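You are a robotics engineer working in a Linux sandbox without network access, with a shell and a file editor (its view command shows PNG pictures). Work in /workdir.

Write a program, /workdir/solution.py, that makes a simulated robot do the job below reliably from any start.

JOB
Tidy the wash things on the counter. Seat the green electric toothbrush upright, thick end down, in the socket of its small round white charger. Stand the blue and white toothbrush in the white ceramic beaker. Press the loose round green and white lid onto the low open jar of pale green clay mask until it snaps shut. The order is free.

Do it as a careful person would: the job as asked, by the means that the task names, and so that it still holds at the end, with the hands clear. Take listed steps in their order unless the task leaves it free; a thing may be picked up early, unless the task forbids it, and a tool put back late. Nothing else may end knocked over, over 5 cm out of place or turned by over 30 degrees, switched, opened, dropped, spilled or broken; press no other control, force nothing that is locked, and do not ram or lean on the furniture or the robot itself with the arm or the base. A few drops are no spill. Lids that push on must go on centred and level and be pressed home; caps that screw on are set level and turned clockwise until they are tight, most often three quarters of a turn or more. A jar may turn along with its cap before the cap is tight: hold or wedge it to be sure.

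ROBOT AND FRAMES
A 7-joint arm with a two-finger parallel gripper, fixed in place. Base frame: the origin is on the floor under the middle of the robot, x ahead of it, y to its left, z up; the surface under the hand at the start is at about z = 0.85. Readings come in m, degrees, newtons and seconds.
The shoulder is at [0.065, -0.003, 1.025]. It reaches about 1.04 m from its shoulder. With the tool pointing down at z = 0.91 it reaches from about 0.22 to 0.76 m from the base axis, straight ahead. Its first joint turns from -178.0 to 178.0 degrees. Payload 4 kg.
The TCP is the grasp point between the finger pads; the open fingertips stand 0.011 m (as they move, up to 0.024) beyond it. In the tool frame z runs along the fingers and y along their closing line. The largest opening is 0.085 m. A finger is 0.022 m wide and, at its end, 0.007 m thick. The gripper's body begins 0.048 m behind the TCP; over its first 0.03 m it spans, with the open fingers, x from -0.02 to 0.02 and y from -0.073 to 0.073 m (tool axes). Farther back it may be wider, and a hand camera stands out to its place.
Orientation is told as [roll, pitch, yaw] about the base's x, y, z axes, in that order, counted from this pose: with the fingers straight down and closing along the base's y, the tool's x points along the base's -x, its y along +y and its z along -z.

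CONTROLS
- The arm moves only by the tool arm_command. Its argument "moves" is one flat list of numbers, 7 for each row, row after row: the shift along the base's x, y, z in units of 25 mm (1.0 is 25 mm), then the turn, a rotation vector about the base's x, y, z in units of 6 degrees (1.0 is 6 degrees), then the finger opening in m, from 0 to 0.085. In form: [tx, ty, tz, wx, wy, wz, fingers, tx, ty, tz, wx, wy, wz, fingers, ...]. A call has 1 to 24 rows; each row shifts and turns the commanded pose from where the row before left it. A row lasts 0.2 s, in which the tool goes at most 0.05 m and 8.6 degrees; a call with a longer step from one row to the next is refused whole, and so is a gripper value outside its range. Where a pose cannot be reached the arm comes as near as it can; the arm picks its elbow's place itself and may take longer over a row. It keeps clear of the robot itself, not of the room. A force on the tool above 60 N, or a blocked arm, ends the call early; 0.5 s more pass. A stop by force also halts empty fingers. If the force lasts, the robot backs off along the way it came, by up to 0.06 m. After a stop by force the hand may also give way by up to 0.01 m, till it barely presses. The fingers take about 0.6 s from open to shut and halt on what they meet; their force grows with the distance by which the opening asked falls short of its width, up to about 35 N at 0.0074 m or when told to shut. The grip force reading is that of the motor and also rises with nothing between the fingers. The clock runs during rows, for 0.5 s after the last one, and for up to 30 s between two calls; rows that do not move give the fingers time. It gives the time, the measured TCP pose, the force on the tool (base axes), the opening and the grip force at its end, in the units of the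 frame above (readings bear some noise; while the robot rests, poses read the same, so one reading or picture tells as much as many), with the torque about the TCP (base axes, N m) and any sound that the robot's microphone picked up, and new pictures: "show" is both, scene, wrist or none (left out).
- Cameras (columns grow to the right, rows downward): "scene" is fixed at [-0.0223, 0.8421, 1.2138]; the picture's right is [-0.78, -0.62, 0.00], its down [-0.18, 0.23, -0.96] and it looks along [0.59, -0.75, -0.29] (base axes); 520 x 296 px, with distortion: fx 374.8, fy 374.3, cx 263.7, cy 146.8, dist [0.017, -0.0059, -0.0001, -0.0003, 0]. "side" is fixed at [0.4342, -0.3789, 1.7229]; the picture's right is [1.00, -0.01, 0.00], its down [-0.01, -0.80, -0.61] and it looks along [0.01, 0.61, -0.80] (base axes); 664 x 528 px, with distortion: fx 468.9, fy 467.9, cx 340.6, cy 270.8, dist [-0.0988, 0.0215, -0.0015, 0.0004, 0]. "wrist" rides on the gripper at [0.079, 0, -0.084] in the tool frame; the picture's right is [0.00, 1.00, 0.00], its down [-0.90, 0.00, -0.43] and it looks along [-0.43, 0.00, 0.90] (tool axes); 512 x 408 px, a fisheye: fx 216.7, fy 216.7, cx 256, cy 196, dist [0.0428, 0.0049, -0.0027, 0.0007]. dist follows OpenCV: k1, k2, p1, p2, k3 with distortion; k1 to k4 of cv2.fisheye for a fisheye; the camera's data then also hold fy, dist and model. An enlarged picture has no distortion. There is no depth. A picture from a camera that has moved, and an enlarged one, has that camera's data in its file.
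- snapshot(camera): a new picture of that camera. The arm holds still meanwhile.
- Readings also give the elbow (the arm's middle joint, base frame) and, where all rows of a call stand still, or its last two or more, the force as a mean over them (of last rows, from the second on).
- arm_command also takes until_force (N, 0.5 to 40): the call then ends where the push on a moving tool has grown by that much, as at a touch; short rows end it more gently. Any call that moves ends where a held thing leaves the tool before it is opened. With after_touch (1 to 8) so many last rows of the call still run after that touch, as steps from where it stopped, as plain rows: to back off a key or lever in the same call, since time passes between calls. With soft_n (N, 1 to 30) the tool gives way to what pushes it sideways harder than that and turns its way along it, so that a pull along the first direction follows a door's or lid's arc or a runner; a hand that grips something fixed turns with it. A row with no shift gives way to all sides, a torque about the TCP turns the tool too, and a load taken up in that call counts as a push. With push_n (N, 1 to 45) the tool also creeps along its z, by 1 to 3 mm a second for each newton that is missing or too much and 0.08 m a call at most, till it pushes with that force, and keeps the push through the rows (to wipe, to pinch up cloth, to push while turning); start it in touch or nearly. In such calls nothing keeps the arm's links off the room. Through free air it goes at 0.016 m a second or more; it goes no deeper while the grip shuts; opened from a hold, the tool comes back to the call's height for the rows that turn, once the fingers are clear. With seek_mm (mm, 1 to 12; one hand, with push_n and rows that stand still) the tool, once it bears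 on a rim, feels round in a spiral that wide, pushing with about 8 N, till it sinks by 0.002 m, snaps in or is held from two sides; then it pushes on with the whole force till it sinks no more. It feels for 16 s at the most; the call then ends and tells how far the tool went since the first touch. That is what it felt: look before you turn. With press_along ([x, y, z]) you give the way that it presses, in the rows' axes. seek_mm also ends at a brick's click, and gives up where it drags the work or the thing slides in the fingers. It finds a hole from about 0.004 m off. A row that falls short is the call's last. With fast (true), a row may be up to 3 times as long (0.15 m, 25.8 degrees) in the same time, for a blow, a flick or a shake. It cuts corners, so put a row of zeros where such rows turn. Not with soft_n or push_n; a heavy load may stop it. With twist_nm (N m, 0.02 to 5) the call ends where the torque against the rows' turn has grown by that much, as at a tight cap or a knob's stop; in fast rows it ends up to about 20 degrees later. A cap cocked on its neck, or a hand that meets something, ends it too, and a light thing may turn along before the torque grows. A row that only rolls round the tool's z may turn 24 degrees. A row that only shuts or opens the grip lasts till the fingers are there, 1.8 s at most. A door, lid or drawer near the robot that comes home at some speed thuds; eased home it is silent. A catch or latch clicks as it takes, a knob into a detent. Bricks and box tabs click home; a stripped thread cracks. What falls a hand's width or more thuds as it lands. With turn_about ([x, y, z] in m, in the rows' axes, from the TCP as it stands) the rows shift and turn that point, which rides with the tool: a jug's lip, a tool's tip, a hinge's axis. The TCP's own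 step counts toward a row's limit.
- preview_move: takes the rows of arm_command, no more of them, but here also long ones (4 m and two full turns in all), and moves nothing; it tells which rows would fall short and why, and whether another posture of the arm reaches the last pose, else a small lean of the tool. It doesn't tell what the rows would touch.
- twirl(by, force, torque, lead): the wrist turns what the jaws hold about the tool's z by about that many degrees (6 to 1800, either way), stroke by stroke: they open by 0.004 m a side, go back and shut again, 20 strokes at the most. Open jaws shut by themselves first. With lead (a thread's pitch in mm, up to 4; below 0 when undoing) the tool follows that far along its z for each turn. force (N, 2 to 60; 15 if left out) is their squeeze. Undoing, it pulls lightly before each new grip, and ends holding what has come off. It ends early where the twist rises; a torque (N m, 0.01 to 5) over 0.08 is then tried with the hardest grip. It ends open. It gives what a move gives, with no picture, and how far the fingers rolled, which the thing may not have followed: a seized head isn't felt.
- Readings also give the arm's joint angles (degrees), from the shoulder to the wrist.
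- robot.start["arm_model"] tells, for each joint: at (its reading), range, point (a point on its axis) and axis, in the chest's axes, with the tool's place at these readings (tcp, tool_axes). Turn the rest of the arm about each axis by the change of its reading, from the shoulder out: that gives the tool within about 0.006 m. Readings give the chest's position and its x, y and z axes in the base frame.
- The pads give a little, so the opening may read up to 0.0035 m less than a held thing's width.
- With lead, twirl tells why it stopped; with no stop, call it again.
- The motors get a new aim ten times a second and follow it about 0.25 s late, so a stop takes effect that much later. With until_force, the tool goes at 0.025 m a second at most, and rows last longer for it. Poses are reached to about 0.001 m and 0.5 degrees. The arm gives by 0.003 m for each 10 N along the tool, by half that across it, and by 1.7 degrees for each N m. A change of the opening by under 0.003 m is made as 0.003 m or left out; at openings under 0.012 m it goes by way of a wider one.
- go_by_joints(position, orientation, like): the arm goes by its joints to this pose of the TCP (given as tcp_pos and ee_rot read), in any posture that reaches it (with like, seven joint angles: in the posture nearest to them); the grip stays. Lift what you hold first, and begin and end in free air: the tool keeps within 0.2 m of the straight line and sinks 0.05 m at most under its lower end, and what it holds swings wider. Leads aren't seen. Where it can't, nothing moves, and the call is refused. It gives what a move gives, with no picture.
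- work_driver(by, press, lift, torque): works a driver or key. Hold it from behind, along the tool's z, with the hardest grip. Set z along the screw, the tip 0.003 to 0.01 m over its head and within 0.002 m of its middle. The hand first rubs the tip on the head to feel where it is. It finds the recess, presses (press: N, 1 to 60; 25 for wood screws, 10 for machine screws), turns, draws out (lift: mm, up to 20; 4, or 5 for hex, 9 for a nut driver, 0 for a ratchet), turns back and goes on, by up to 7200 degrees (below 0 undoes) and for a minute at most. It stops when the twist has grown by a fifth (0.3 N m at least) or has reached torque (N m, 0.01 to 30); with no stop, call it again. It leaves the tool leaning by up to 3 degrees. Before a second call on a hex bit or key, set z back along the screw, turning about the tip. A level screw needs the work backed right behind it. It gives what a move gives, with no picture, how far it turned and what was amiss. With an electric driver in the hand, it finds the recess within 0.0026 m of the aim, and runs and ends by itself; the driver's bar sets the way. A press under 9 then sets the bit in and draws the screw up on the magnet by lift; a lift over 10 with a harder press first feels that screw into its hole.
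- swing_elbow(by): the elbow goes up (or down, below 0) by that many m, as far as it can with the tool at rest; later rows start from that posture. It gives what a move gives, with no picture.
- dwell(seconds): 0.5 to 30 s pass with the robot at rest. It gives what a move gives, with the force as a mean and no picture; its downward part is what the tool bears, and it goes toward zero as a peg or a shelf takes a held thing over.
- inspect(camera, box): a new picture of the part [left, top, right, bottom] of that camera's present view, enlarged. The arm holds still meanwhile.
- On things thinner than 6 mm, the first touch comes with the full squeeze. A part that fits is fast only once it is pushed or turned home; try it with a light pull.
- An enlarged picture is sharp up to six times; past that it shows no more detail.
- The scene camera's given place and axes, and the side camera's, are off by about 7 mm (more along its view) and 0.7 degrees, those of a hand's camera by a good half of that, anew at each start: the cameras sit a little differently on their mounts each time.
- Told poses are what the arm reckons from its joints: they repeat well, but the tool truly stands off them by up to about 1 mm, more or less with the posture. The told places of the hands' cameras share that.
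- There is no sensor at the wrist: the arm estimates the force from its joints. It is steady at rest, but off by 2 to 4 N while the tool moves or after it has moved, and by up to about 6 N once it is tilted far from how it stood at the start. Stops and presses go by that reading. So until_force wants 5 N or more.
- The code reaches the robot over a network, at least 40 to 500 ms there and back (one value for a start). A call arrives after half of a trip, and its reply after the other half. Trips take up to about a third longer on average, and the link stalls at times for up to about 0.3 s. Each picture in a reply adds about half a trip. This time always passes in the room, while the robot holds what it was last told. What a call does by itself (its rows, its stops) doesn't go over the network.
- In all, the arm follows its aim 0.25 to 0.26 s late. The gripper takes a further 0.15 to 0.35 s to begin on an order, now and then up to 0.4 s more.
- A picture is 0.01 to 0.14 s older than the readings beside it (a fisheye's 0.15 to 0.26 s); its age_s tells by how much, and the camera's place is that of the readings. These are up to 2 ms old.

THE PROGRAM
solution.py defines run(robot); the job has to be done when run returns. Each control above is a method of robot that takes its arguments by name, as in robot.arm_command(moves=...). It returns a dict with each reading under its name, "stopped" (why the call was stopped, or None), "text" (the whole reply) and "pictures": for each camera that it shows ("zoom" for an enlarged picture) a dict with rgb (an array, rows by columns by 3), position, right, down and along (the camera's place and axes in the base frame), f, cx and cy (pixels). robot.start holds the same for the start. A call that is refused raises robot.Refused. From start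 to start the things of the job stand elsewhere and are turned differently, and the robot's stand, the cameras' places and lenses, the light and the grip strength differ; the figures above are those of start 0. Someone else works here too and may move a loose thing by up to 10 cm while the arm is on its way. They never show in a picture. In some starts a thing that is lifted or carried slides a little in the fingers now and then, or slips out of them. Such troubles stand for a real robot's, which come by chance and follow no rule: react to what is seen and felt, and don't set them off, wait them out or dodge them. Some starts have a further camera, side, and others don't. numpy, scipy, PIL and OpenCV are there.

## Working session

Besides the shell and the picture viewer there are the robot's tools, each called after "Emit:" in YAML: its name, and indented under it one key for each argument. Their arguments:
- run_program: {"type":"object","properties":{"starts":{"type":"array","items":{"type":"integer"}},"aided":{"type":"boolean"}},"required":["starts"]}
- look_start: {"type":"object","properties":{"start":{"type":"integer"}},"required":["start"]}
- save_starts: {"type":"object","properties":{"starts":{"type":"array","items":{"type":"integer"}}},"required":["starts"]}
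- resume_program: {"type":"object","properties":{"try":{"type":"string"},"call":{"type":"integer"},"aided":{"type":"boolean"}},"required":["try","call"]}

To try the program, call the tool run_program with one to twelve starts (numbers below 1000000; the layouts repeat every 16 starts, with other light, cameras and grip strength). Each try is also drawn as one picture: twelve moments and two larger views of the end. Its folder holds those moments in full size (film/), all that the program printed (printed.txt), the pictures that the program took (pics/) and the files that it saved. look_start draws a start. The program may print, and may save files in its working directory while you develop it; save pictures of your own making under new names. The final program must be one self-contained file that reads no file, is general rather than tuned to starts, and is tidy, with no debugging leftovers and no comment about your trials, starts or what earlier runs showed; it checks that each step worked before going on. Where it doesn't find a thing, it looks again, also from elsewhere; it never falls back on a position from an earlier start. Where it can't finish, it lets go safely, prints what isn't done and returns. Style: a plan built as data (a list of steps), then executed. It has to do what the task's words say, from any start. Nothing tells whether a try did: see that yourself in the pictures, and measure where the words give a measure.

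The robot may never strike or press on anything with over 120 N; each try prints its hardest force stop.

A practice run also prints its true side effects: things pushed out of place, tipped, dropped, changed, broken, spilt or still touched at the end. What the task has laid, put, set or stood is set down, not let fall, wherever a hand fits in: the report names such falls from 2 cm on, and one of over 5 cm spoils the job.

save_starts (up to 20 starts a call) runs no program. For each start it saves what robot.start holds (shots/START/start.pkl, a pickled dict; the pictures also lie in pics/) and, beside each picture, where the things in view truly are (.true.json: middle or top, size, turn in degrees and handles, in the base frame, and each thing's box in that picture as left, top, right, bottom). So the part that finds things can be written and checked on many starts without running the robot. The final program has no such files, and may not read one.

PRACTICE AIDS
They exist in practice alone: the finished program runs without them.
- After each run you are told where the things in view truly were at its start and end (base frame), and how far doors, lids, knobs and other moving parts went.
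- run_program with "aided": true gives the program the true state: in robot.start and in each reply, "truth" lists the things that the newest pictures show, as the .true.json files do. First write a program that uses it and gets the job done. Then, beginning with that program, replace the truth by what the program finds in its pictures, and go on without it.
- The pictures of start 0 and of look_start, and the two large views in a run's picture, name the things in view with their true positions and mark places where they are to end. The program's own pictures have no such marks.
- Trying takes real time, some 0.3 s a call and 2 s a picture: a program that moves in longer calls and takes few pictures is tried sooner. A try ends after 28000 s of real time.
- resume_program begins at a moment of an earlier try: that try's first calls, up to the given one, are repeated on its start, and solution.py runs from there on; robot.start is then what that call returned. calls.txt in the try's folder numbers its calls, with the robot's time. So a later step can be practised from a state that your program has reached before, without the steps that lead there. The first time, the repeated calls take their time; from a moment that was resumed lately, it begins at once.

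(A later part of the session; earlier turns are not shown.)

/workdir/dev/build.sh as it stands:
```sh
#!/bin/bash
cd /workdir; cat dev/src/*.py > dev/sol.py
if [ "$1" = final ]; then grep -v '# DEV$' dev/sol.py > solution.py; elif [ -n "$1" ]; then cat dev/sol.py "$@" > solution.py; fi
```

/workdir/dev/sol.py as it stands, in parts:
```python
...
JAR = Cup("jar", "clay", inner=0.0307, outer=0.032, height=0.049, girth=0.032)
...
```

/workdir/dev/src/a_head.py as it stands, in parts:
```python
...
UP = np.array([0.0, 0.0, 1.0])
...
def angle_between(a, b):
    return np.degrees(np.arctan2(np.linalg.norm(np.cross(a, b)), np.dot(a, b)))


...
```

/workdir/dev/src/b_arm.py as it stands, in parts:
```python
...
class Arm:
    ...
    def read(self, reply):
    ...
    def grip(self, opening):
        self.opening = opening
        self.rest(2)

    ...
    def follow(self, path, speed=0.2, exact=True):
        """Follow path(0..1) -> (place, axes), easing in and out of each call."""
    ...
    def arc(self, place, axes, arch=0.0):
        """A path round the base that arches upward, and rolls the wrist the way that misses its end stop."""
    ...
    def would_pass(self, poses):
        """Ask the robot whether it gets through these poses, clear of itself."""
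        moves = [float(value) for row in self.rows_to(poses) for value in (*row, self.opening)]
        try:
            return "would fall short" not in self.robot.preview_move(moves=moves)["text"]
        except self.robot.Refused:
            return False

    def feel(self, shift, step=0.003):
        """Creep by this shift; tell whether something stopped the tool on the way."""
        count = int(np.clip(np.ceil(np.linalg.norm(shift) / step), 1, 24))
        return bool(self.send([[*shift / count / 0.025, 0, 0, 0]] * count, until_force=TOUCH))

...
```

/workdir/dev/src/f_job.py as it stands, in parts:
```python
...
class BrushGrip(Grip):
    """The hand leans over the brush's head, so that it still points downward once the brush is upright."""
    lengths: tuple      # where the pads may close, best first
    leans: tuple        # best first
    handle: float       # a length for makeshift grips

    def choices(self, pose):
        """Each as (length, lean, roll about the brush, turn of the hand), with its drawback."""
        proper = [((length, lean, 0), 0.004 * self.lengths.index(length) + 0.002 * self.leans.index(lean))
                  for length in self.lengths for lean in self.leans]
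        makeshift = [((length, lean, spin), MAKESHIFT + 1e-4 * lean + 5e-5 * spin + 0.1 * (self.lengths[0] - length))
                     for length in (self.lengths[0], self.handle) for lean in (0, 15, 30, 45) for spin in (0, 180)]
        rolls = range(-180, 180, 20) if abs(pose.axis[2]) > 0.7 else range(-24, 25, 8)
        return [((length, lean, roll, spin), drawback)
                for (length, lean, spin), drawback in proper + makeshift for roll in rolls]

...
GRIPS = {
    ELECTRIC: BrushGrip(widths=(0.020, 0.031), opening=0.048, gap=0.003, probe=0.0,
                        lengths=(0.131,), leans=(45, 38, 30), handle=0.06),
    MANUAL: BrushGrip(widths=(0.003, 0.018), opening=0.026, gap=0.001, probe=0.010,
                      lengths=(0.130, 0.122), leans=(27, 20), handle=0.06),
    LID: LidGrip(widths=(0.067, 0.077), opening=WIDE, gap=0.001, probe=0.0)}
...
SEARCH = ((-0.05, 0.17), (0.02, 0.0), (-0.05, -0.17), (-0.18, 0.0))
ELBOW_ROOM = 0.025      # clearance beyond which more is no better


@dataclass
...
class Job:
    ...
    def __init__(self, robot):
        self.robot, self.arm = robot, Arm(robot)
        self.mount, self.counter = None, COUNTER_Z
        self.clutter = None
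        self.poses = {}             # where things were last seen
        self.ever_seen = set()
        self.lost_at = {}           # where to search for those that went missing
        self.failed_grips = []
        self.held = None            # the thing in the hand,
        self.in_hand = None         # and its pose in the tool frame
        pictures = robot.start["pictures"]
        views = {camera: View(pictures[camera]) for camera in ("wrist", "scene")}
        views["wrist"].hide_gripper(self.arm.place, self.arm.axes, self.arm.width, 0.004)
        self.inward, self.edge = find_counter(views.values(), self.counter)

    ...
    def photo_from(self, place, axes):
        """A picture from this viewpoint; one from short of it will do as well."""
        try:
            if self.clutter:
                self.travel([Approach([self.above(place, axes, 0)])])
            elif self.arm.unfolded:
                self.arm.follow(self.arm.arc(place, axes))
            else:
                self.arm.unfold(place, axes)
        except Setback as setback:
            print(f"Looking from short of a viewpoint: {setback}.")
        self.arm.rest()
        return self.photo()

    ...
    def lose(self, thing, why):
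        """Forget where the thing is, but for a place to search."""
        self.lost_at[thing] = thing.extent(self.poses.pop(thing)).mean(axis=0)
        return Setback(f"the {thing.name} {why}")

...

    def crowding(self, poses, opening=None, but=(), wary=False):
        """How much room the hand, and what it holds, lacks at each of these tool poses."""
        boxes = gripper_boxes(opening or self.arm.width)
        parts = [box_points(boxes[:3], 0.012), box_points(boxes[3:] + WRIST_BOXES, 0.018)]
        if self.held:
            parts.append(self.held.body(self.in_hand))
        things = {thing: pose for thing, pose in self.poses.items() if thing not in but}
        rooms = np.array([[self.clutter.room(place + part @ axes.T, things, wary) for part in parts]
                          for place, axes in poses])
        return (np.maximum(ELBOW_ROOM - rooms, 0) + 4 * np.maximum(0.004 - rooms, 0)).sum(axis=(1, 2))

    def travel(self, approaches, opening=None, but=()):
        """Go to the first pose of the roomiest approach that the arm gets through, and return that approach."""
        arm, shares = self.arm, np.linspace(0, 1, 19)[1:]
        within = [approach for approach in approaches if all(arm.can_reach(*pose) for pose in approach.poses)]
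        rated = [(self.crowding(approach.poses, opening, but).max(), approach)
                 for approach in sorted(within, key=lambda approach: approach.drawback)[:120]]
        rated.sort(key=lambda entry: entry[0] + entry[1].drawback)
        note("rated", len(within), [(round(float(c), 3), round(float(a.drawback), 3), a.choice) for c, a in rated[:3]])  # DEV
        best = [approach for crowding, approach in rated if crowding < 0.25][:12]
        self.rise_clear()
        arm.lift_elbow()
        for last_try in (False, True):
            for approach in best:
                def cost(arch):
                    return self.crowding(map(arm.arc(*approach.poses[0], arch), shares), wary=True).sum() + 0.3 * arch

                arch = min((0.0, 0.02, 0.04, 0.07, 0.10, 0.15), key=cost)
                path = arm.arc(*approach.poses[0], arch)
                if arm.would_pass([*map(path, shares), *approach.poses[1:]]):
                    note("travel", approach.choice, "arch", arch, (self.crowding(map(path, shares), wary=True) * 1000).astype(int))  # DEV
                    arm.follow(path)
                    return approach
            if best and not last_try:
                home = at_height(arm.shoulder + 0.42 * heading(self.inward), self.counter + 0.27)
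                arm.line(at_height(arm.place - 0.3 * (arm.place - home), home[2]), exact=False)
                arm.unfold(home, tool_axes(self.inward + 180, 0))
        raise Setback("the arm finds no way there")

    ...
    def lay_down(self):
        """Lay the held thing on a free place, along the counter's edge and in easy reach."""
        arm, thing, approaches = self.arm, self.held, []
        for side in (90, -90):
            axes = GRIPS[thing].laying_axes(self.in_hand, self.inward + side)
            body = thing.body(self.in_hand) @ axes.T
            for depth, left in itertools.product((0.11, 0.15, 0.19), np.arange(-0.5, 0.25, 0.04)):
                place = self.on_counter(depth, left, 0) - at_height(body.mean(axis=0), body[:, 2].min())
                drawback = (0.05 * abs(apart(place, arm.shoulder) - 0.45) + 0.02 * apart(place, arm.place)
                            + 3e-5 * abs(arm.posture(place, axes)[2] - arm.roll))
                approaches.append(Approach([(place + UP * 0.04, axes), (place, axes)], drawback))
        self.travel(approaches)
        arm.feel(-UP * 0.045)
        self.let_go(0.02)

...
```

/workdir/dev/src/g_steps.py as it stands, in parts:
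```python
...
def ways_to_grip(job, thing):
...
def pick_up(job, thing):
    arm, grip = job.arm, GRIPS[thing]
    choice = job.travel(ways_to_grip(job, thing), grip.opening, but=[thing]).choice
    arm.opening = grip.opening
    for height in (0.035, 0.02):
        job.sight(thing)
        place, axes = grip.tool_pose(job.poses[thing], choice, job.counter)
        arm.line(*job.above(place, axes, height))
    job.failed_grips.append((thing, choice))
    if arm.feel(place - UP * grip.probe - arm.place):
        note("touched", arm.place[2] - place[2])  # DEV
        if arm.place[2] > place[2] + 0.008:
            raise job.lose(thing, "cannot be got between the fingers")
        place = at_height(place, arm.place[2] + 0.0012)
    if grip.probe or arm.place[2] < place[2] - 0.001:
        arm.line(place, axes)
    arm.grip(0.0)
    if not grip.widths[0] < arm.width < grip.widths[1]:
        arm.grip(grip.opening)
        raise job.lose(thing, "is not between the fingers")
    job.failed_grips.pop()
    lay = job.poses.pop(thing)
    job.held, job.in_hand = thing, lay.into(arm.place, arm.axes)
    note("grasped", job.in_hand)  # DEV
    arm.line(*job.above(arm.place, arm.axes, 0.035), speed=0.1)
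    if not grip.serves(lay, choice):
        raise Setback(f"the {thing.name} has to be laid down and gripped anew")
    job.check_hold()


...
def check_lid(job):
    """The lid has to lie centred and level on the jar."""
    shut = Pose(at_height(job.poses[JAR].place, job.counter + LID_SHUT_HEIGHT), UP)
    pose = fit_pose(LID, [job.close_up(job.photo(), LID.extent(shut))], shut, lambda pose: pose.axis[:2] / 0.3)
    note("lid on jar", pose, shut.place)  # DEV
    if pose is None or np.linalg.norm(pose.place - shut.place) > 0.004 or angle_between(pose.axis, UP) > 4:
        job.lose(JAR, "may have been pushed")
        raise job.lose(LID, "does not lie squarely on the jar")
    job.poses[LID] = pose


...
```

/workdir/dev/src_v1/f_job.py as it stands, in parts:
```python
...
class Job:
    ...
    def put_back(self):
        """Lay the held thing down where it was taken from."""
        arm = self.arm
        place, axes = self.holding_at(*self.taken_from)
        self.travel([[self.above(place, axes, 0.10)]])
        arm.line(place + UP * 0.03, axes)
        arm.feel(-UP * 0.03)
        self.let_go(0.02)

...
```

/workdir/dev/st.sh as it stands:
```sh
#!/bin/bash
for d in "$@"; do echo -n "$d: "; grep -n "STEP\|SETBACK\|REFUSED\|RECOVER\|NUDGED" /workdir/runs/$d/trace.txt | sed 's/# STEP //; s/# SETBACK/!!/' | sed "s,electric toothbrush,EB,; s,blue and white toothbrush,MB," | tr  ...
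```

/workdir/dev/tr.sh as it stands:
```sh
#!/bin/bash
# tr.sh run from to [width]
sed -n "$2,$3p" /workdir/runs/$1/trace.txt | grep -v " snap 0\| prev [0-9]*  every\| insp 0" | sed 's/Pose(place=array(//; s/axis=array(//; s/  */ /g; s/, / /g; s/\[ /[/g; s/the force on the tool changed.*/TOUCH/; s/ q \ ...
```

```bash
cd /workdir/dev; python - <<'E'
p='src/f_job.py'; s=open(p).read()
s=s.replace("""            elif self.arm.unfolded:
                self.arm.follow(self.arm.arc(place, axes))
""","""            elif self.arm.unfolded and self.arm.would_pass(map(self.arm.arc(place, axes), SHARES)):
                self.arm.follow(self.arm.arc(place, axes))
""")
s=s.replace("        arm, shares = self.arm, np.linspace(0, 1, 19)[1:]\n","        arm = self.arm\n").replace(", shares)",", SHARES)")
s=s.replace("ELBOW_ROOM = 0.025      # clearance beyond which more is no better\n","ELBOW_ROOM = 0.025                      # clearance beyond which more is no better\nSHARES = np.linspace(0, 1, 19)[1:]      # where a path is tested\n")
s=s.replace("    handle: float       # a length for makeshift grips","    handle: tuple       # more lengths, for makeshift grips")
s=s.replace("(self.lengths[0], self.handle)","(self.lengths[0], *self.handle)")
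s=s.replace("leans=(45, 38, 30), handle=0.06","leans=(45, 38, 30), handle=(0.06, 0.03)").replace("leans=(27, 20), handle=0.06","leans=(27, 20), handle=(0.085, 0.04)")
s=s.replace("arm.feel(-UP * 0.045)","arm.feel(-UP * 0.038)")
s=s.replace("opening=0.048","opening=0.044")
open(p,'w').write(s)
p='src/g_steps.py'; s=open(p).read()
s=s.replace("""    choice = job.travel(ways_to_grip(job, thing), grip.opening, but=[thing]).choice
    arm.opening = grip.opening
""","""    arm.grip(grip.opening)
    choice = job.travel(ways_to_grip(job, thing), but=[thing]).choice
""")
s=s.replace("""    if pose is None or np.linalg.norm(pose.place - shut.place) > 0.004 or angle_between(pose.axis, UP) > 4:
        job.lose(JAR, "may have been pushed")
""","""    if pose is None or np.linalg.norm(pose.place - shut.place) > 0.006 or angle_between(pose.axis, UP) > 8:
""")
open(p,'w').write(s)
p='src/f_job.py'; s=open(p).read()
s=s.replace("poses, opening=None, but=()","poses, but=()").replace("opening or self.arm.width","self.arm.width").replace("approaches, opening=None, but=()","approaches, but=()").replace("approach.poses, opening, but","approach.poses, but")
open(p,'w').write(s)
E
./build.sh dev/wrap.py; python -c "import sol"
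```

```text
(no output)
```

Emit:
run_program:
  starts: [4,6,7,8,10,11,12,14,15]
  aided: true

```text
start 4: the program ran to its end; ended at 278 s after 230 calls; force stops 0; side effects: none; picture: runs/010_start4/film.png
truly, at the start (base frame, m): electric toothbrush middle [0.321, 0.266, 0.864], turned -141.0 degrees; charging cup top [0.698, 0.516, 0.863], turned 129.0 degrees; toothbrush middle [0.641, 0.086, 0.858], turned 133.0 degrees; brush mug top [0.809, 0.303, 0.857], turned -71.0 degrees; clay mask jar middle [0.591, -0.037, 0.875], turned -83.0 degrees; toothbrush key middle [0.325, 0.261, 0.878], slid to -0.0 (shut 0.0, open 0.002); tumbler middle [0.559, 0.274, 0.903], turned 129.0 degrees; coaster middle [0.559, 0.274, 0.852], turned 129.0 degrees; tumbler middle [0.519, 0.371, 0.903], turned 129.0 degrees; coaster middle [0.519, 0.371, 0.852], turned 129.0 degrees; hair dryer middle [0.448, 0.534, 0.888], turned 129.0 degrees; hair dryer switch middle [0.49, 0.499, 0.904], slid to 0.0 (shut 0.0, open 0.016); guest tray middle [0.731, 0.157, 0.861], turned 129.0 degrees; lid middle [0.78, 0.144, 0.938], turned -47.0 degrees; small conditioner bottle middle [0.78, 0.144, 0.899], turned -47.0 degrees; lid middle [0.811, 0.106, 0.938], turned -56.0 degrees
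truly, at the end (base frame, m): electric toothbrush middle [0.697, 0.514, 0.978], turned -78.0 degrees; charging cup top [0.698, 0.516, 0.863], turned 129.0 degrees; toothbrush middle [0.823, 0.31, 0.941], turned 38.0 degrees; brush mug top [0.809, 0.303, 0.857], turned -71.0 degrees; clay mask jar middle [0.592, -0.037, 0.875], turned -83.0 degrees; lid middle [0.592, -0.037, 0.898], turned -113.0 degrees; lid middle [0.805, -0.029, 0.932], turned -41.0 degrees; small shower gel bottle middle [0.805, -0.029, 0.893], turned -41.0 degrees; lid middle [0.78, 0.144, 0.938], turned -47.0 degrees; lid middle [0.811, 0.106, 0.938], turned -56.0 degrees; guest tray middle [0.731, 0.157, 0.861], turned 129.0 degrees; small conditioner bottle middle [0.78, 0.144, 0.899], turned -47.0 degrees; small shampoo bottle middle [0.811, 0.106, 0.899], turned -56.0 degrees; tumbler middle [0.559, 0.274, 0.903], turned 129.0 degrees; coaster middle [0.559, 0.274, 0.852], turned 129.0 degrees; nail brush middle [0.912, 0.045, 0.867], turned -156.0 degrees
truly, parts that move: toothbrush key slides from 0 (shut) to 2 (open) mm: -0 at the start, -0 to -0 on the way, -0 at the end; hair dryer switch slides from 0 (shut) to 16 (open) mm: 0 at the start, 0 to 0 on the way, 0 at the end; top left drawer slides from 0 (shut) to 420 (open) mm: 0 at the start, 0 to 0 on the way, 0 at the end; left cupboard door turns from 0 (shut) to 100 (open) degrees: 0 at the start, 0 to 0 on the way, 0 at the end; top right drawer slides from 0 (shut) to 420 (open) mm: 0 at the start, 0 to 0 on the way, 0 at the end
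it slipped out of the fingers.
the MB is not where it was.
it slipped out of the fingers.
All done.

start 6: the program ran to its end; ended at 285 s after 196 calls; force stops 0; side effects: none; picture: runs/010_start6/film.png
truly, at the start (base frame, m): electric toothbrush middle [0.317, 0.289, 0.864], turned -137.0 degrees; charging cup top [0.677, 0.563, 0.863], turned 133.0 degrees; toothbrush middle [0.498, -0.038, 0.858], turned 129.0 degrees; brush mug top [0.61, 0.455, 0.857], turned 18.0 degrees; clay mask jar middle [0.625, 0.004, 0.875], turned -50.0 degrees; toothbrush key middle [0.321, 0.284, 0.878], slid to -0.0 (shut 0.0, open 0.002); tumbler middle [0.554, 0.313, 0.903], turned 133.0 degrees; tumbler middle [0.508, 0.406, 0.903], turned 133.0 degrees; coaster middle [0.554, 0.313, 0.852], turned 133.0 degrees; coaster middle [0.508, 0.406, 0.852], turned 133.0 degrees; hair dryer middle [0.427, 0.565, 0.888], turned 133.0 degrees; hair dryer switch middle [0.471, 0.532, 0.904], slid to 0.0 (shut 0.0, open 0.016)
truly, at the end (base frame, m): electric toothbrush middle [0.676, 0.562, 0.978], turned 150.0 degrees; charging cup top [0.677, 0.563, 0.863], turned 133.0 degrees; toothbrush middle [0.626, 0.452, 0.941], turned -5.0 degrees; brush mug top [0.61, 0.455, 0.857], turned 18.0 degrees; clay mask jar middle [0.626, 0.003, 0.875], turned -50.0 degrees; lid middle [0.626, 0.003, 0.898], turned -126.0 degrees; lid middle [0.819, 0.027, 0.932], turned -37.0 degrees; small shower gel bottle middle [0.819, 0.027, 0.893], turned -37.0 degrees; lid middle [0.817, 0.161, 0.938], turned -52.0 degrees; lid middle [0.783, 0.198, 0.938], turned -43.0 degrees; small shampoo bottle middle [0.817, 0.161, 0.899], turned -52.0 degrees; small conditioner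 bottle middle [0.783, 0.198, 0.899], turned -43.0 degrees; guest tray middle [0.734, 0.207, 0.861], turned 133.0 degrees; tumbler middle [0.554, 0.313, 0.903], turned 133.0 degrees; nail brush middle [0.921, 0.108, 0.867], turned -152.0 degrees; coaster middle [0.554, 0.313, 0.852], turned 133.0 degrees
truly, parts that move: toothbrush key slides from 0 (shut) to 2 (open) mm: -0 at the start, -0 to -0 on the way, -0 at the end; hair dryer switch slides from 0 (shut) to 16 (open) mm: 0 at the start, 0 to 0 on the way, 0 at the end; top left drawer slides from 0 (shut) to 420 (open) mm: 0 at the start, 0 to 0 on the way, 0 at the end; left cupboard door turns from 0 (shut) to 100 (open) degrees: 0 at the start, 0 to 0 on the way, 0 at the end; top right drawer slides from 0 (shut) to 420 (open) mm: 0 at the start, 0 to 0 on the way, 0 at the end
the MB is not where it was.
the MB has to be laid down and gripped anew.
All done.

start 7: the program ran to its end; ended at 572 s after 444 calls; force stops 0; side effects: none; picture: runs/010_start7/film.png
truly, at the start (base frame, m): electric toothbrush middle [0.379, 0.028, 0.864], turned -177.0 degrees; charging cup top [0.831, 0.009, 0.863], turned 93.0 degrees; toothbrush middle [0.336, -0.239, 0.858], turned -22.0 degrees; brush mug top [0.73, -0.079, 0.857], turned -21.0 degrees; clay mask jar middle [0.328, -0.654, 0.875], turned -146.0 degrees; lid middle [0.681, -0.34, 0.938], turned -83.0 degrees; lid middle [0.6, -0.495, 0.932], turned -77.0 degrees; lid middle [0.684, -0.39, 0.938], turned -92.0 degrees; tumbler middle [0.577, -0.105, 0.903], turned 93.0 degrees; guest tray middle [0.649, -0.302, 0.861], turned 93.0 degrees; small conditioner bottle middle [0.681, -0.34, 0.899], turned -83.0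 degrees; small shower gel bottle middle [0.6, -0.495, 0.893], turned -77.0 degrees; lid middle [0.432, -0.544, 0.855], turned 93.0 degrees; small shampoo bottle middle [0.684, -0.39, 0.899], turned -92.0 degrees; coaster middle [0.577, -0.105, 0.852], turned 93.0 degrees; toothbrush key middle [0.38, 0.021, 0.878], slid to -0.0 (shut 0.0, open 0.002)
truly, at the end (base frame, m): electric toothbrush middle [0.831, 0.008, 0.978], turned 120.0 degrees; charging cup top [0.831, 0.009, 0.863], turned 93.0 degrees; toothbrush middle [0.744, -0.06, 0.949], turned 52.0 degrees; brush mug top [0.73, -0.079, 0.857], turned -21.0 degrees; clay mask jar middle [0.328, -0.654, 0.875], turned -146.0 degrees; lid middle [0.367, -0.356, 0.855], turned 41.0 degrees; lid middle [0.6, -0.495, 0.932], turned -77.0 degrees; small shower gel bottle middle [0.6, -0.495, 0.893], turned -77.0 degrees; lid middle [0.681, -0.34, 0.938], turned -83.0 degrees; lid middle [0.684, -0.39, 0.938], turned -92.0 degrees; guest tray middle [0.649, -0.302, 0.861], turned 93.0 degrees; small conditioner bottle middle [0.681, -0.34, 0.899], turned -83.0 degrees; small shampoo bottle middle [0.684, -0.39, 0.899], turned -92.0 degrees; tumbler middle [0.577, -0.105, 0.903], turned 93.0 degrees; coaster middle [0.577, -0.105, 0.852], turned 93.0 degrees; nail brush middle [0.73, -0.497, 0.867], turned 168.0 degrees
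truly, parts that move: toothbrush key slides from 0 (shut) to 2 (open) mm: -0 at the start, -0 to -0 on the way, -0 at the end; hair dryer switch slides from 0 (shut) to 16 (open) mm: 0 at the start, 0 to 0 on the way, 0 at the end; make-up mirror light key slides from 0 (shut) to 2 (open) mm: -0 at the start, -0 to -0 on the way, -0 at the end
the arm finds no way there.
the arm finds no way there.
the arm finds no way there.
the arm finds no way there.
the arm finds no way there.
the arm finds no way there.
the arm finds no way there.
the arm finds no way there.
the arm finds no way there.
the arm finds no way there.
Not done: press the lid onto the jar

start 8: the program ran to its end; ended at 383 s after 251 calls; force stops 0; side effects: none; picture: runs/010_start8/film.png
truly, at the start (base frame, m): electric toothbrush middle [0.306, 0.29, 0.864], turned -134.0 degrees; charging cup top [0.651, 0.583, 0.863], turned 136.0 degrees; toothbrush middle [0.515, -0.023, 0.858], turned 131.0 degrees; brush mug top [0.675, 0.475, 0.857], turned -159.0 degrees; clay mask jar middle [0.625, 0.005, 0.875], turned -144.0 degrees; toothbrush key middle [0.311, 0.286, 0.878], slid to -0.0 (shut 0.0, open 0.002)
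truly, at the end (base frame, m): electric toothbrush middle [0.649, 0.58, 0.978], turned -78.0 degrees; charging cup top [0.651, 0.583, 0.863], turned 136.0 degrees; toothbrush middle [0.69, 0.492, 0.949], turned 54.0 degrees; brush mug top [0.675, 0.475, 0.857], turned -159.0 degrees; clay mask jar middle [0.625, 0.005, 0.875], turned -144.0 degrees; lid middle [0.625, 0.005, 0.898], turned -82.0 degrees; lid middle [0.822, 0.056, 0.932], turned -34.0 degrees; small shower gel bottle middle [0.822, 0.056, 0.893], turned -34.0 degrees; lid middle [0.813, 0.19, 0.938], turned -49.0 degrees; lid middle [0.777, 0.225, 0.938], turned -40.0 degrees; small shampoo bottle middle [0.813, 0.19, 0.899], turned -49.0 degrees; small conditioner bottle middle [0.777, 0.225, 0.899], turned -40.0 degrees; guest tray middle [0.728, 0.231, 0.861], turned 136.0 degrees; tumbler middle [0.542, 0.327, 0.903], turned 136.0 degrees; nail brush middle [0.92, 0.142, 0.867], turned -149.0 degrees; coaster middle [0.542, 0.327, 0.852], turned 136.0 degrees
truly, parts that move: toothbrush key slides from 0 (shut) to 2 (open) mm: -0 at the start, -0 to -0 on the way, -0 at the end; hair dryer switch slides from 0 (shut) to 16 (open) mm: 0 at the start, 0 to 0 on the way, 0 at the end; top right drawer slides from 0 (shut) to 420 (open) mm: 0 at the start, 0 to 0 on the way, 0 at the end
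the EB lies otherwise than it did.
the EB lies otherwise than it did.
it slipped out of the fingers.
it slipped out of the fingers.
it slipped out of the fingers.
All done.

start 10: the program ran to its end; ended at 285 s after 231 calls; force stops 0; side effects: none; picture: runs/010_start10/film.png
truly, at the start (base frame, m): electric toothbrush middle [0.365, 0.248, 0.864], turned -142.0 degrees; charging cup top [0.745, 0.493, 0.863], turned 128.0 degrees; toothbrush middle [0.539, 0.112, 0.858], turned 38.0 degrees; brush mug top [0.729, 0.349, 0.857], turned 142.0 degrees; clay mask jar middle [0.558, -0.041, 0.875], turned -52.0 degrees; toothbrush key middle [0.369, 0.243, 0.878], slid to -0.0 (shut 0.0, open 0.002); hair dryer middle [0.496, 0.514, 0.888], turned 128.0 degrees; tumbler middle [0.565, 0.35, 0.903], turned 128.0 degrees; hair dryer switch middle [0.537, 0.479, 0.904], slid to 0.0 (shut 0.0, open 0.016)
truly, at the end (base frame, m): electric toothbrush middle [0.743, 0.493, 0.978], turned -72.0 degrees; charging cup top [0.745, 0.493, 0.863], turned 128.0 degrees; toothbrush middle [0.736, 0.371, 0.949], turned 73.0 degrees; brush mug top [0.729, 0.349, 0.857], turned 142.0 degrees; clay mask jar middle [0.558, -0.041, 0.875], turned -52.0 degrees; lid middle [0.558, -0.041, 0.898], turned -84.0 degrees; lid middle [0.846, -0.052, 0.932], turned -42.0 degrees; small shower gel bottle middle [0.846, -0.052, 0.893], turned -42.0 degrees; lid middle [0.823, 0.121, 0.938], turned -48.0 degrees; guest tray middle [0.775, 0.134, 0.861], turned 128.0 degrees; tumbler middle [0.603, 0.253, 0.903], turned 128.0 degrees; lid middle [0.854, 0.082, 0.938], turned -57.0 degrees; small conditioner bottle middle [0.823, 0.121, 0.899], turned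 -48.0 degrees; coaster middle [0.603, 0.253, 0.852], turned 128.0 degrees; small shampoo bottle middle [0.854, 0.082, 0.899], turned -57.0 degrees; tumbler middle [0.565, 0.35, 0.903], turned 128.0 degrees
truly, parts that move: toothbrush key slides from 0 (shut) to 2 (open) mm: -0 at the start, -0 to -0 on the way, -0 at the end; hair dryer switch slides from 0 (shut) to 16 (open) mm: 0 at the start, 0 to 0 on the way, 0 at the end; top left drawer slides from 0 (shut) to 420 (open) mm: 0 at the start, 0 to 0 on the way, 0 at the end; left cupboard door turns from 0 (shut) to 100 (open) degrees: 0 at the start, 0 to 0 on the way, 0 at the end; top right drawer slides from 0 (shut) to 420 (open) mm: 0 at the start, 0 to 0 on the way, 0 at the end
it slipped out of the fingers.
it slipped out of the fingers.
the MB has to be laid down and gripped anew.
All done.

start 11: the program ran to its end; ended at 336 s after 234 calls; force stops 0; side effects: none; picture: runs/010_start11/film.png
truly, at the start (base frame, m): electric toothbrush middle [0.377, 0.05, 0.864], turned -174.0 degrees; charging cup top [0.83, 0.051, 0.863], turned 96.0 degrees; toothbrush middle [0.516, -0.433, 0.858], turned -91.0 degrees; brush mug top [0.717, 0.046, 0.857], turned 62.0 degrees; clay mask jar middle [0.383, -0.393, 0.875], turned -136.0 degrees; lid middle [0.455, -0.519, 0.855], turned 96.0 degrees
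truly, at the end (base frame, m): electric toothbrush middle [0.829, 0.051, 0.978], turned 114.0 degrees; charging cup top [0.83, 0.051, 0.863], turned 96.0 degrees; toothbrush middle [0.724, 0.06, 0.941], turned 62.0 degrees; brush mug top [0.717, 0.046, 0.857], turned 62.0 degrees; clay mask jar middle [0.383, -0.394, 0.875], turned -136.0 degrees; lid middle [0.383, -0.394, 0.898], turned -111.0 degrees; lid middle [0.62, -0.462, 0.932], turned -74.0 degrees; small shower gel bottle middle [0.62, -0.462, 0.893], turned -74.0 degrees; lid middle [0.7, -0.354, 0.938], turned -89.0 degrees; lid middle [0.695, -0.304, 0.938], turned -80.0 degrees; small shampoo bottle middle [0.7, -0.354, 0.899], turned -89.0 degrees; guest tray middle [0.661, -0.267, 0.861], turned 96.0 degrees; small conditioner bottle middle [0.695, -0.304, 0.899], turned -80.0 degrees; tumbler middle [0.581, -0.074, 0.903], turned 96.0 degrees; nail brush middle [0.75, -0.459, 0.867], turned 171.0 degrees; coaster middle [0.581, -0.074, 0.852], turned 96.0 degrees
truly, parts that move: hair dryer switch slides from 0 (shut) to 16 (open) mm: 0 at the start, 0 to 0 on the way, 0 at the end; toothbrush key slides from 0 (shut) to 2 (open) mm: -0 at the start, -0 to -0 on the way, -0 at the end; make-up mirror light key slides from 0 (shut) to 2 (open) mm: -0 at the start, -0 to -0 on the way, -0 at the end
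the MB is not between the fingers.
the MB is not between the fingers.
the MB has to be laid down and gripped anew.
All done.

start 12: the program ran to its end; ended at 222 s after 157 calls; force stops 0; side effects: none; picture: runs/010_start12/film.png
truly, at the start (base frame, m): electric toothbrush middle [0.351, 0.244, 0.864], turned -140.0 degrees; charging cup top [0.724, 0.499, 0.863], turned 130.0 degrees; toothbrush middle [0.468, 0.015, 0.858], turned -118.0 degrees; brush mug top [0.825, 0.302, 0.857], turned 175.0 degrees; clay mask jar middle [0.666, 0.056, 0.875], turned -146.0 degrees; toothbrush key middle [0.355, 0.239, 0.878], slid to -0.0 (shut 0.0, open 0.002); tumbler middle [0.589, 0.256, 0.903], turned 130.0 degrees; coaster middle [0.589, 0.256, 0.852], turned 130.0 degrees; lid middle [0.812, 0.129, 0.938], turned -46.0 degrees; lid middle [0.734, -0.183, 0.855], turned 130.0 degrees; guest tray middle [0.763, 0.141, 0.861], turned 130.0 degrees; lid middle [0.839, -0.043, 0.932], turned -40.0 degrees; tumbler middle [0.548, 0.352, 0.903], turned 130.0 degrees; lid middle [0.844, 0.091, 0.938], turned -55.0 degrees; small conditioner bottle middle [0.812, 0.129, 0.899], turned -46.0 degrees; small shower gel bottle middle [0.839, -0.043, 0.893], turned -40.0 degrees
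truly, at the end (base frame, m): electric toothbrush middle [0.723, 0.498, 0.978], turned 145.0 degrees; charging cup top [0.724, 0.499, 0.863], turned 130.0 degrees; toothbrush middle [0.836, 0.314, 0.941], turned 42.0 degrees; brush mug top [0.825, 0.302, 0.857], turned 175.0 degrees; clay mask jar middle [0.666, 0.056, 0.875], turned -147.0 degrees; lid middle [0.666, 0.056, 0.898], turned -150.0 degrees; lid middle [0.812, 0.129, 0.938], turned -46.0 degrees; lid middle [0.844, 0.091, 0.938], turned -55.0 degrees; small conditioner bottle middle [0.812, 0.129, 0.899], turned -46.0 degrees; guest tray middle [0.763, 0.141, 0.861], turned 130.0 degrees; lid middle [0.839, -0.043, 0.932], turned -40.0 degrees; small shampoo bottle middle [0.844, 0.091, 0.899], turned -55.0 degrees; small shower gel bottle middle [0.839, -0.043, 0.893], turned -40.0 degrees; tumbler middle [0.589, 0.256, 0.903], turned 130.0 degrees; coaster middle [0.589, 0.256, 0.852], turned 130.0 degrees; nail brush middle [0.945, 0.032, 0.867], turned -155.0 degrees
truly, parts that move: toothbrush key slides from 0 (shut) to 2 (open) mm: -0 at the start, -0 to -0 on the way, -0 at the end; hair dryer switch slides from 0 (shut) to 16 (open) mm: 0 at the start, 0 to 0 on the way, 0 at the end; top left drawer slides from 0 (shut) to 420 (open) mm: 0 at the start, 0 to 0 on the way, 0 at the end; left cupboard door turns from 0 (shut) to 100 (open) degrees: 0 at the start, 0 to 0 on the way, 0 at the end; top right drawer slides from 0 (shut) to 420 (open) mm: 0 at the start, 0 to 0 on the way, 0 at the end
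the MB is not where it was.
All done.

start 14: the program ran to its end; ended at 215 s after 129 calls; force stops 0; side effects: none; picture: runs/010_start14/film.png
truly, at the start (base frame, m): electric toothbrush middle [0.372, -0.062, 0.864], turned 180.0 degrees; charging cup top [0.822, -0.107, 0.863], turned 90.0 degrees; toothbrush middle [0.386, -0.304, 0.858], turned -107.0 degrees; brush mug top [0.702, -0.159, 0.857], turned -79.0 degrees; clay mask jar middle [0.467, -0.408, 0.875], turned 174.0 degrees; toothbrush key middle [0.372, -0.068, 0.878], slid to -0.0 (shut 0.0, open 0.002); tumbler middle [0.592, -0.107, 0.903], turned 90.0 degrees; tumbler middle [0.561, -0.206, 0.903], turned 90.0 degrees; coaster middle [0.592, -0.107, 0.852], turned 90.0 degrees; coaster middle [0.561, -0.206, 0.852], turned 90.0 degrees; hair dryer middle [0.64, 0.065, 0.888], turned 90.0 degrees; hair dryer switch middle [0.65, 0.011, 0.904], slid to 0.0 (shut 0.0, open 0.016); toothbrush beaker middle [0.702, -0.159, 0.903], turned -79.0 degrees; lid middle [0.651, -0.447, 0.938], turned -86.0 degrees; guest tray middle [0.621, -0.407, 0.861], turned 90.0 degrees
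truly, at the end (base frame, m): electric toothbrush middle [0.821, -0.107, 0.978], turned 102.0 degrees; charging cup top [0.822, -0.107, 0.863], turned 90.0 degrees; toothbrush middle [0.711, -0.172, 0.941], turned -52.0 degrees; brush mug top [0.702, -0.159, 0.857], turned -79.0 degrees; clay mask jar middle [0.467, -0.409, 0.875], turned 175.0 degrees; lid middle [0.467, -0.409, 0.898], turned -178.0 degrees; lid middle [0.651, -0.447, 0.938], turned -86.0 degrees; lid middle [0.65, -0.497, 0.938], turned -95.0 degrees; guest tray middle [0.621, -0.407, 0.861], turned 90.0 degrees; small conditioner bottle middle [0.651, -0.447, 0.899], turned -86.0 degrees; lid middle [0.56, -0.596, 0.932], turned -80.0 degrees; small shampoo bottle middle [0.65, -0.497, 0.899], turned -95.0 degrees; small shower gel bottle middle [0.56, -0.596, 0.893], turned -80.0 degrees; tumbler middle [0.561, -0.206, 0.903], turned 90.0 degrees; coaster middle [0.561, -0.206, 0.852], turned 90.0 degrees; nail brush middle [0.69, -0.607, 0.867], turned 165.0 degrees
truly, parts that move: toothbrush key slides from 0 (shut) to 2 (open) mm: -0 at the start, -0 to -0 on the way, -0 at the end; hair dryer switch slides from 0 (shut) to 16 (open) mm: 0 at the start, 0 to 0 on the way, 0 at the end
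All done.

start 15: the program ran to its end; ended at 653 s after 470 calls; force stops 0; side effects: none; picture: runs/010_start15/film.png
truly, at the start (base frame, m): electric toothbrush middle [0.321, 0.23, 0.864], turned -135.0 degrees; charging cup top [0.669, 0.519, 0.863], turned 135.0 degrees; toothbrush middle [0.565, 0.072, 0.858], turned 145.0 degrees; brush mug top [0.766, 0.368, 0.857], turned -51.0 degrees; clay mask jar middle [0.612, -0.163, 0.875], turned 43.0 degrees; lid middle [0.743, -0.16, 0.855], turned 135.0 degrees
truly, at the end (base frame, m): electric toothbrush middle [0.668, 0.517, 0.978], turned -113.0 degrees; charging cup top [0.669, 0.519, 0.863], turned 135.0 degrees; toothbrush middle [0.777, 0.394, 0.943], turned 68.0 degrees; brush mug top [0.766, 0.368, 0.857], turned -51.0 degrees; clay mask jar middle [0.612, -0.163, 0.875], turned 43.0 degrees; lid middle [0.612, -0.163, 0.898], turned -3.0 degrees; lid middle [0.835, -0.011, 0.932], turned -35.0 degrees; small shower gel bottle middle [0.835, -0.011, 0.893], turned -35.0 degrees; lid middle [0.828, 0.123, 0.938], turned -50.0 degrees; lid middle [0.792, 0.159, 0.938], turned -41.0 degrees; small shampoo bottle middle [0.828, 0.123, 0.899], turned -50.0 degrees; small conditioner bottle middle [0.792, 0.159, 0.899], turned -41.0 degrees; guest tray middle [0.743, 0.166, 0.861], turned 135.0 degrees; nail brush middle [0.933, 0.075, 0.867], turned -150.0 degrees; tumbler middle [0.557, 0.264, 0.903], turned 135.0 degrees
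truly, parts that move: toothbrush key slides from 0 (shut) to 2 (open) mm: -0 at the start, -0 to -0 on the way, -0 at the end; hair dryer switch slides from 0 (shut) to 16 (open) mm: 0 at the start, 0 to 0 on the way, 0 at the end; top left drawer slides from 0 (shut) to 420 (open) mm: 0 at the start, 0 to 0 on the way, 0 at the end; left cupboard door turns from 0 (shut) to 100 (open) degrees: 0 at the start, 0 to 0 on the way, 0 at the end; top right drawer slides from 0 (shut) to 420 (open) mm: 0 at the start, 0 to 0 on the way, 0 at the end
it slipped out of the fingers.
the EB has to be laid down and gripped anew.
it slipped out of the fingers.
the MB cannot be got between the fingers.
the MB cannot be got between the fingers.
the MB cannot be got between the fingers.
the MB cannot be got between the fingers.
the MB cannot be got between the fingers.
the MB cannot be got between the fingers.
the MB cannot be got between the fingers.
the arm did not get where it was sent.
All done.
```

```bash
cd /workdir/dev; ./st.sh 010_start{8,11,15} | sed 's/[0-9]*:locate;//g; s/the MB cannot be got between the fingers/MBX/g'; grep -c NUDGED ../runs/010_*/trace.txt | tr '\n' ' '; grep -n "carry_to_jar" -A4 ../runs/010_start7/trace.txt | head -8 | cut -c1-200
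```

```text
010_start8: 44:pick_up;62:!! the EB lies otherwise than it did;67:pick_up;78:!! the EB lies otherwise than it did;83:pick_up;110:carry_to_charger;116:!! it slipped out of the fingers;158:pick_up;186:carry_to_charger;196:seat_in_charger;218:draw_back;221:check_charger;227:pick_up;252:!! it slipped out of the fingers;288:pick_up;318:carry_to_beaker;328:stand_in_beaker;339:draw_back;342:check_beaker;346:pick_up;372:carry_to_jar;378:!! it slipped out of the fingers;410:pick_up;437:carry_to_jar;447:set_lid_on;466:check_lid;471:press_lid;479:check_lid;

010_start11: 44:pick_up;71:carry_to_charger;82:seat_in_charger;106:draw_back;109:check_charger;115:pick_up;140:!! the MB is not between the fingers;174:pick_up;199:!! the MB is not between the fingers;233:pick_up;259:!! the MB has to be laid down and gripped anew;306:pick_up;336:carry_to_beaker;349:stand_in_beaker;360:draw_back;363:check_beaker;367:pick_up;394:carry_to_jar;406:set_lid_on;424:check_lid;429:press_lid;441:check_lid;

010_start15: 44:pick_up;72:carry_to_charger;78:!! it slipped out of the fingers;114:pick_up;138:!! the EB has to be laid down and gripped anew;185:pick_up;215:carry_to_charger;226:seat_in_charger;248:draw_back;252:check_charger;258:pick_up;288:carry_to_beaker;294:!! it slipped out of the fingers;329:pick_up;347:!! MBX;382:pick_up;396:!! MBX;431:pick_up;451:!! MBX;486:pick_up;503:!! MBX;537:pick_up;555:!! MBX;589:pick_up;603:!! MBX;638:pick_up;658:!! MBX;692:pick_up;717:!! the arm did not get where it was sent;763:pick_up;793:carry_to_beaker;806:stand_in_beaker;818:draw_back;821:check_beaker;825:pick_up;851:carry_to_jar;861:set_lid_on;879:check_lid;884:press_lid;892:check_lid;

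../runs/010_start10/trace.txt:0 ../runs/010_start11/trace.txt:0 ../runs/010_start12/trace.txt:0 ../runs/010_start14/trace.txt:0 ../runs/010_start15/trace.txt:0 ../runs/010_start4/trace.txt:0 ../runs/010_start6/trace.txt:0 ../runs/010_start7/trace.txt:0 ../runs/010_start8/trace.txt:0 202:# STEP carry_to_jar
203-# rated 0 []
204-# SETBACK the arm finds no way there
205-179 arm_ 1  t: 156.4 [0.4312 -0.5466 0.9028] [0.0 0.1 128.4] F [-0.2 0.1 1.1] w 0.0707 g 21.4 q [-58.9 56.6 -9.1 42.1 7.7 81.6 1.1]
206-   TRUE lid [0.431, -0.545, 0.89] 94.0 0
--
272:# STEP carry_to_jar
273-# rated 0 []
```

View /workdir/runs/010_start15/film.png

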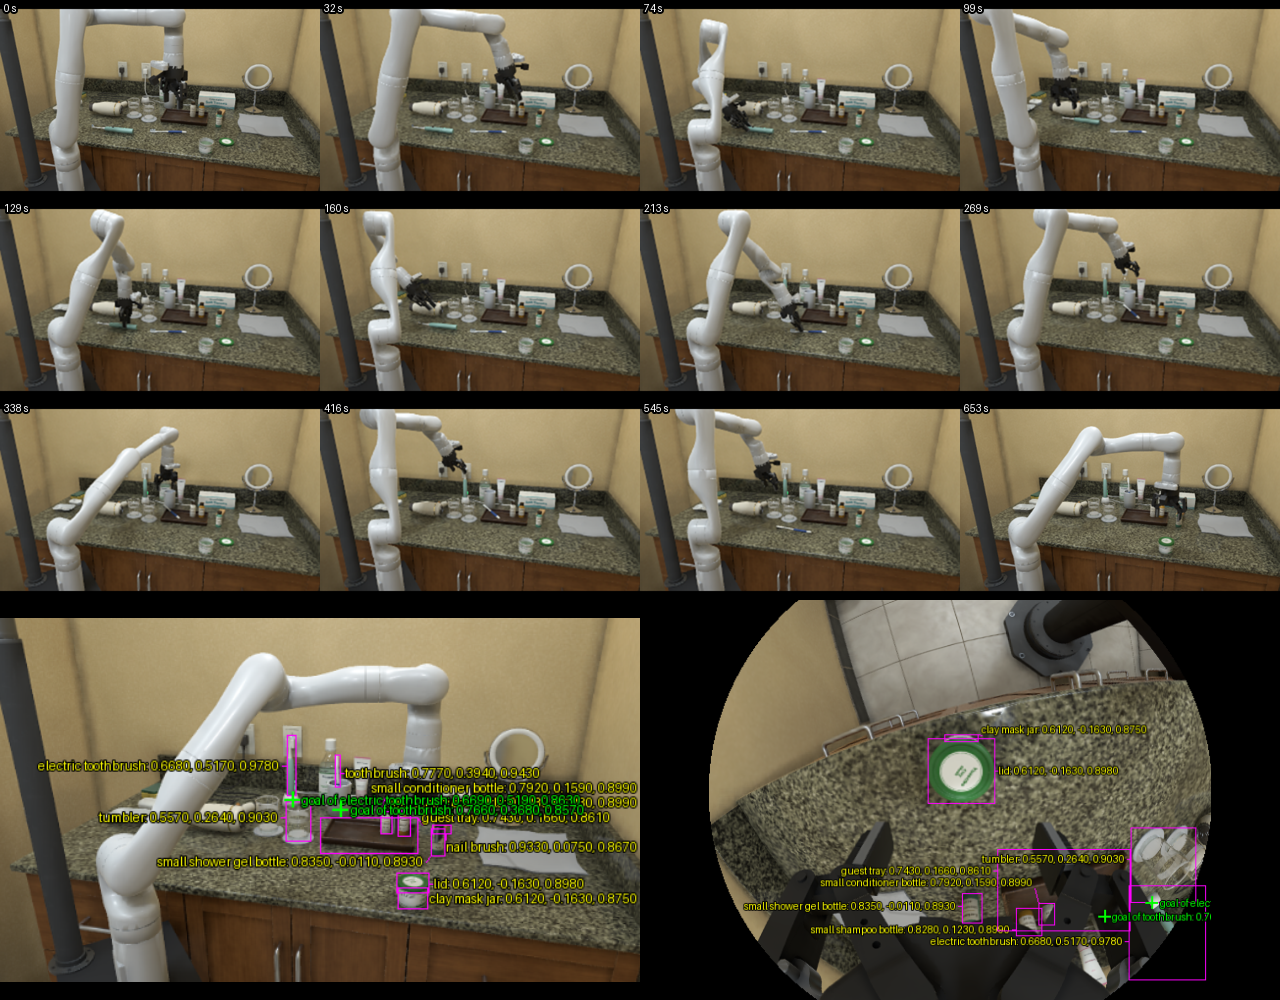

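```bash
cd /workdir/dev; ./tr.sh 010_start15 324 348 200; sed -n 382,763p ../runs/010_start15/trace.txt | grep "# rated [0-9][0-9]\|# touched\|# search\|# hidden\|SETBACK\|TRUE tooth\|out of reach.*short" | sed 's/Pose(place=array(//; s/axis=array(//; s/  */ /g; s/, / /g' | cut -c1-150 | grep -v "cannot be got"| head -40;  ./tr.sh 010_start15 712 717 260
```

```text
# fit [1.5077 1.8547 -3.6847 0.6025 2.114 -0.2717] quality 0.96 of 149
# candidate [0.7027 0.1688 0.8599]) [0.0571 0.9943 0.09 ]) fit=np.float64(0.9604389034197358)) spine 0.88557553 neck 0.9836066
# fit [1.2795 -0.2687 -3.8388 0.1507 0.4554 -0.2331] quality 0.89 of 149
# candidate [0.7102 0.2842 0.8674]) [-0.0747 -0.9964 -0.0394]) fit=np.float64(0.8892285528037074)) spine 0.89378405 neck 0.0
# search blue and white toothbrush [0.7027 0.1688 0.8599]) [0.0571 0.9943 0.09 ]) fit=np.float64(1.2555208764956025))
# STEP pick_up
297 2 t: 245.2 [0.4722 0.1622 1.0699] [-0.2 20.0 -160.7] F [-0.9 -1.3 0.9] w 0.0264
# rated 104 [(0.093 0.042 (0.13 30 0 180)) (0.097 0.044 (0.13 45 0 180)) (0.107 0.041 (0.13 15 0 180))]
# travel (0.13 30 0 180) arch 0.02 [0 0 0 0 0 0 0 0 0 0 0 0 0 0 0 1 8 17]
301 13 t: 249.6 [0.7099 0.2897 0.9821] [0.2 35.1 -93.4] F [1.9 -2.7 -2.3] w 0.0264
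# fit [0.3916 -3.2296 -0.001 0.2819 0.0249 0.0892] quality 0.95 of 195
# fit [0.3599 -4.4173 0.0029 -0.0604 -0.0038 0.0468] quality 0.67 of 195
# measured blue and white toothbrush [0.7034 0.1656 0.8599]) [0.0515 0.9946 0.09 ]) fit=np.float64(0.9544111232994008))
307 6 t: 252.4 [0.7096 0.2881 0.9186] [0.2 35.0 -93.0] F [0.3 -2.7 -0.5] w 0.0264
# hidden blue and white toothbrush
310 4 t: 254.3 [0.7102 0.2867 0.9035] [-0.3 35.2 -93.3] F [1.3 -0.1 -1.7] w 0.0264
311 11 {'until_force': 10} t: 256.4 [0.7095 0.2863 0.8973] [0.0 35.4 -93.0] F [0.7 -1.8 -1.3] w 0.0264 stopped in row 7: TOUCH
 TRUE toothbrush [0.708 0.263 0.865] 87.0 173
# touched 0.014212688678354457
# SETBACK the blue and white toothbrush cannot be got between the fingers
314 1 t: 257.3 [0.7097 0.2864 0.8973] [0.0 35.5 -93.0] F [0.6 -1.8 -1.6] w 0.0264
# rated 104 [(0.093 0.044 (0.13 45 0 180)) (0.115 0.03 (0.13 0 0 0)) (0.107 0.041 (0.13 15 0 180))]
# hidden blue and white toothbrush
# hidden blue and white toothbrush
# touched 0.013478416289358308
# search blue and white toothbrush [0.7033 0.1686 0.8587]) [0.0447 0.9921 0.117 ]) fit=np.float64(1.2467871862727784))
# rated 105 [(0.105 0.03 (0.13 0 0 0)) (0.105 0.039 (0.13 0 0 180)) (0.104 0.041 (0.13 15 0 180))]
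# touched 0.008666521668097116
 TRUE toothbrush [0.707 0.262 0.865] 87.0 173
# search blue and white toothbrush [0.7033 0.1672 0.8586]) [0.045  0.993  0.1095]) fit=np.float64(1.2550508069040016))
# rated 105 [(0.111 0.039 (0.13 0 0 180)) (0.109 0.041 (0.13 15 0 180)) (0.11 0.045 (0.13 0 0 0))]
# hidden blue and white toothbrush
# touched 0.009497794626571854
# search blue and white toothbrush [0.703  0.1682 0.8591]) [0.0473 0.9938 0.1002]) fit=np.float64(1.2549950494144426))
# rated 104 [(0.111 0.041 (0.13 15 0 180)) (0.096 0.059 (0.13 45 0 180)) (0.098 0.057 (0.13 30 0 180))]
# hidden blue and white toothbrush
 TRUE toothbrush [0.707 0.262 0.865] 88.0 173
# touched 0.012411986316523516
# search blue and white toothbrush [0.7034 0.1691 0.8589]) [0.0393 0.993  0.1115]) fit=np.float64(1.2534341094230834))
# rated 105 [(0.095 0.059 (0.13 45 0 180)) (0.097 0.057 (0.13 30 0 180)) (0.109 0.045 (0.13 0 0 0))]
# hidden blue and white toothbrush
# hidden blue and white toothbrush
# touched 0.012789837168756035
 TRUE toothbrush [0.706 0.261 0.865] 88.0 173
# search blue and white toothbrush [0.703  0.1661 0.859 ]) [0.0346 0.9941 0.1032]) fit=np.float64(1.2524756835286053))
# rated 107 [(0.112 0.045 (0.13 0 0 0)) (0.124 0.034 (0.085 0 0 0)) (0.112 0.054 (0.13 0 0 180))]
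# touched 0.010009148471282758
# search blue and white toothbrush [0.7038 0.1672 0.8577]) [0.0212 0.9922 0.1227]) fit=np.float64(1.2617811564928578))
# rated 108 [(0.123 0.034 (0.085 0 0 0)) (0.105 0.054 (0.13 0 0 180)) (0.124 0.036 (0.085 15 0 0))]
 TRUE toothbrush [0.706 0.261 0.865] 88.0 174
 TRUE toothbrush [0.705 0.261 0.892] 88.0 174
# SETBACK the arm did not get where it was sent
# rated 114 [(0.0 0.007 ()) (0.0 0.007 ()) (0.0 0.008 ())]
 TRUE toothbrush [0.695 0.256 0.992] 88.0 174
 TRUE toothbrush [0.695 0.257 0.992] 88.0 174
 TRUE toothbrush [0.507 0.125 0.893] 134.0 177
 TRUE toothbrush [0.507 0.125 0.858] 134.0 177
 TRUE toothbrush [0.508 0.126 0.855] 134.0 174
# search blue and white toothbrush [0.5738 0.0578 0.8547]) [-0.6967 0.7174 0. ]) fit=0.0)
674 2 t: 523.2 [0.7059 0.2514 0.881] [-0.1 -7.3 88.2] F [-0.7 -3.1 6.7] w 0.0136
 TRUE toothbrush [0.706 0.261 0.865] 88.0 174
# grasped [0.0855 0.0009 0.0126]) [-1.  -0.0022 0.0045]) fit=0.0)
676 5 t: 524.8 [0.7047 0.2512 0.9084] [0.3 -7.2 88.1] F [0.7 -2.6 -1.6] w 0.0136
 TRUE toothbrush [0.705 0.261 0.892] 88.0 174
# SETBACK the arm did not get where it was sent
```

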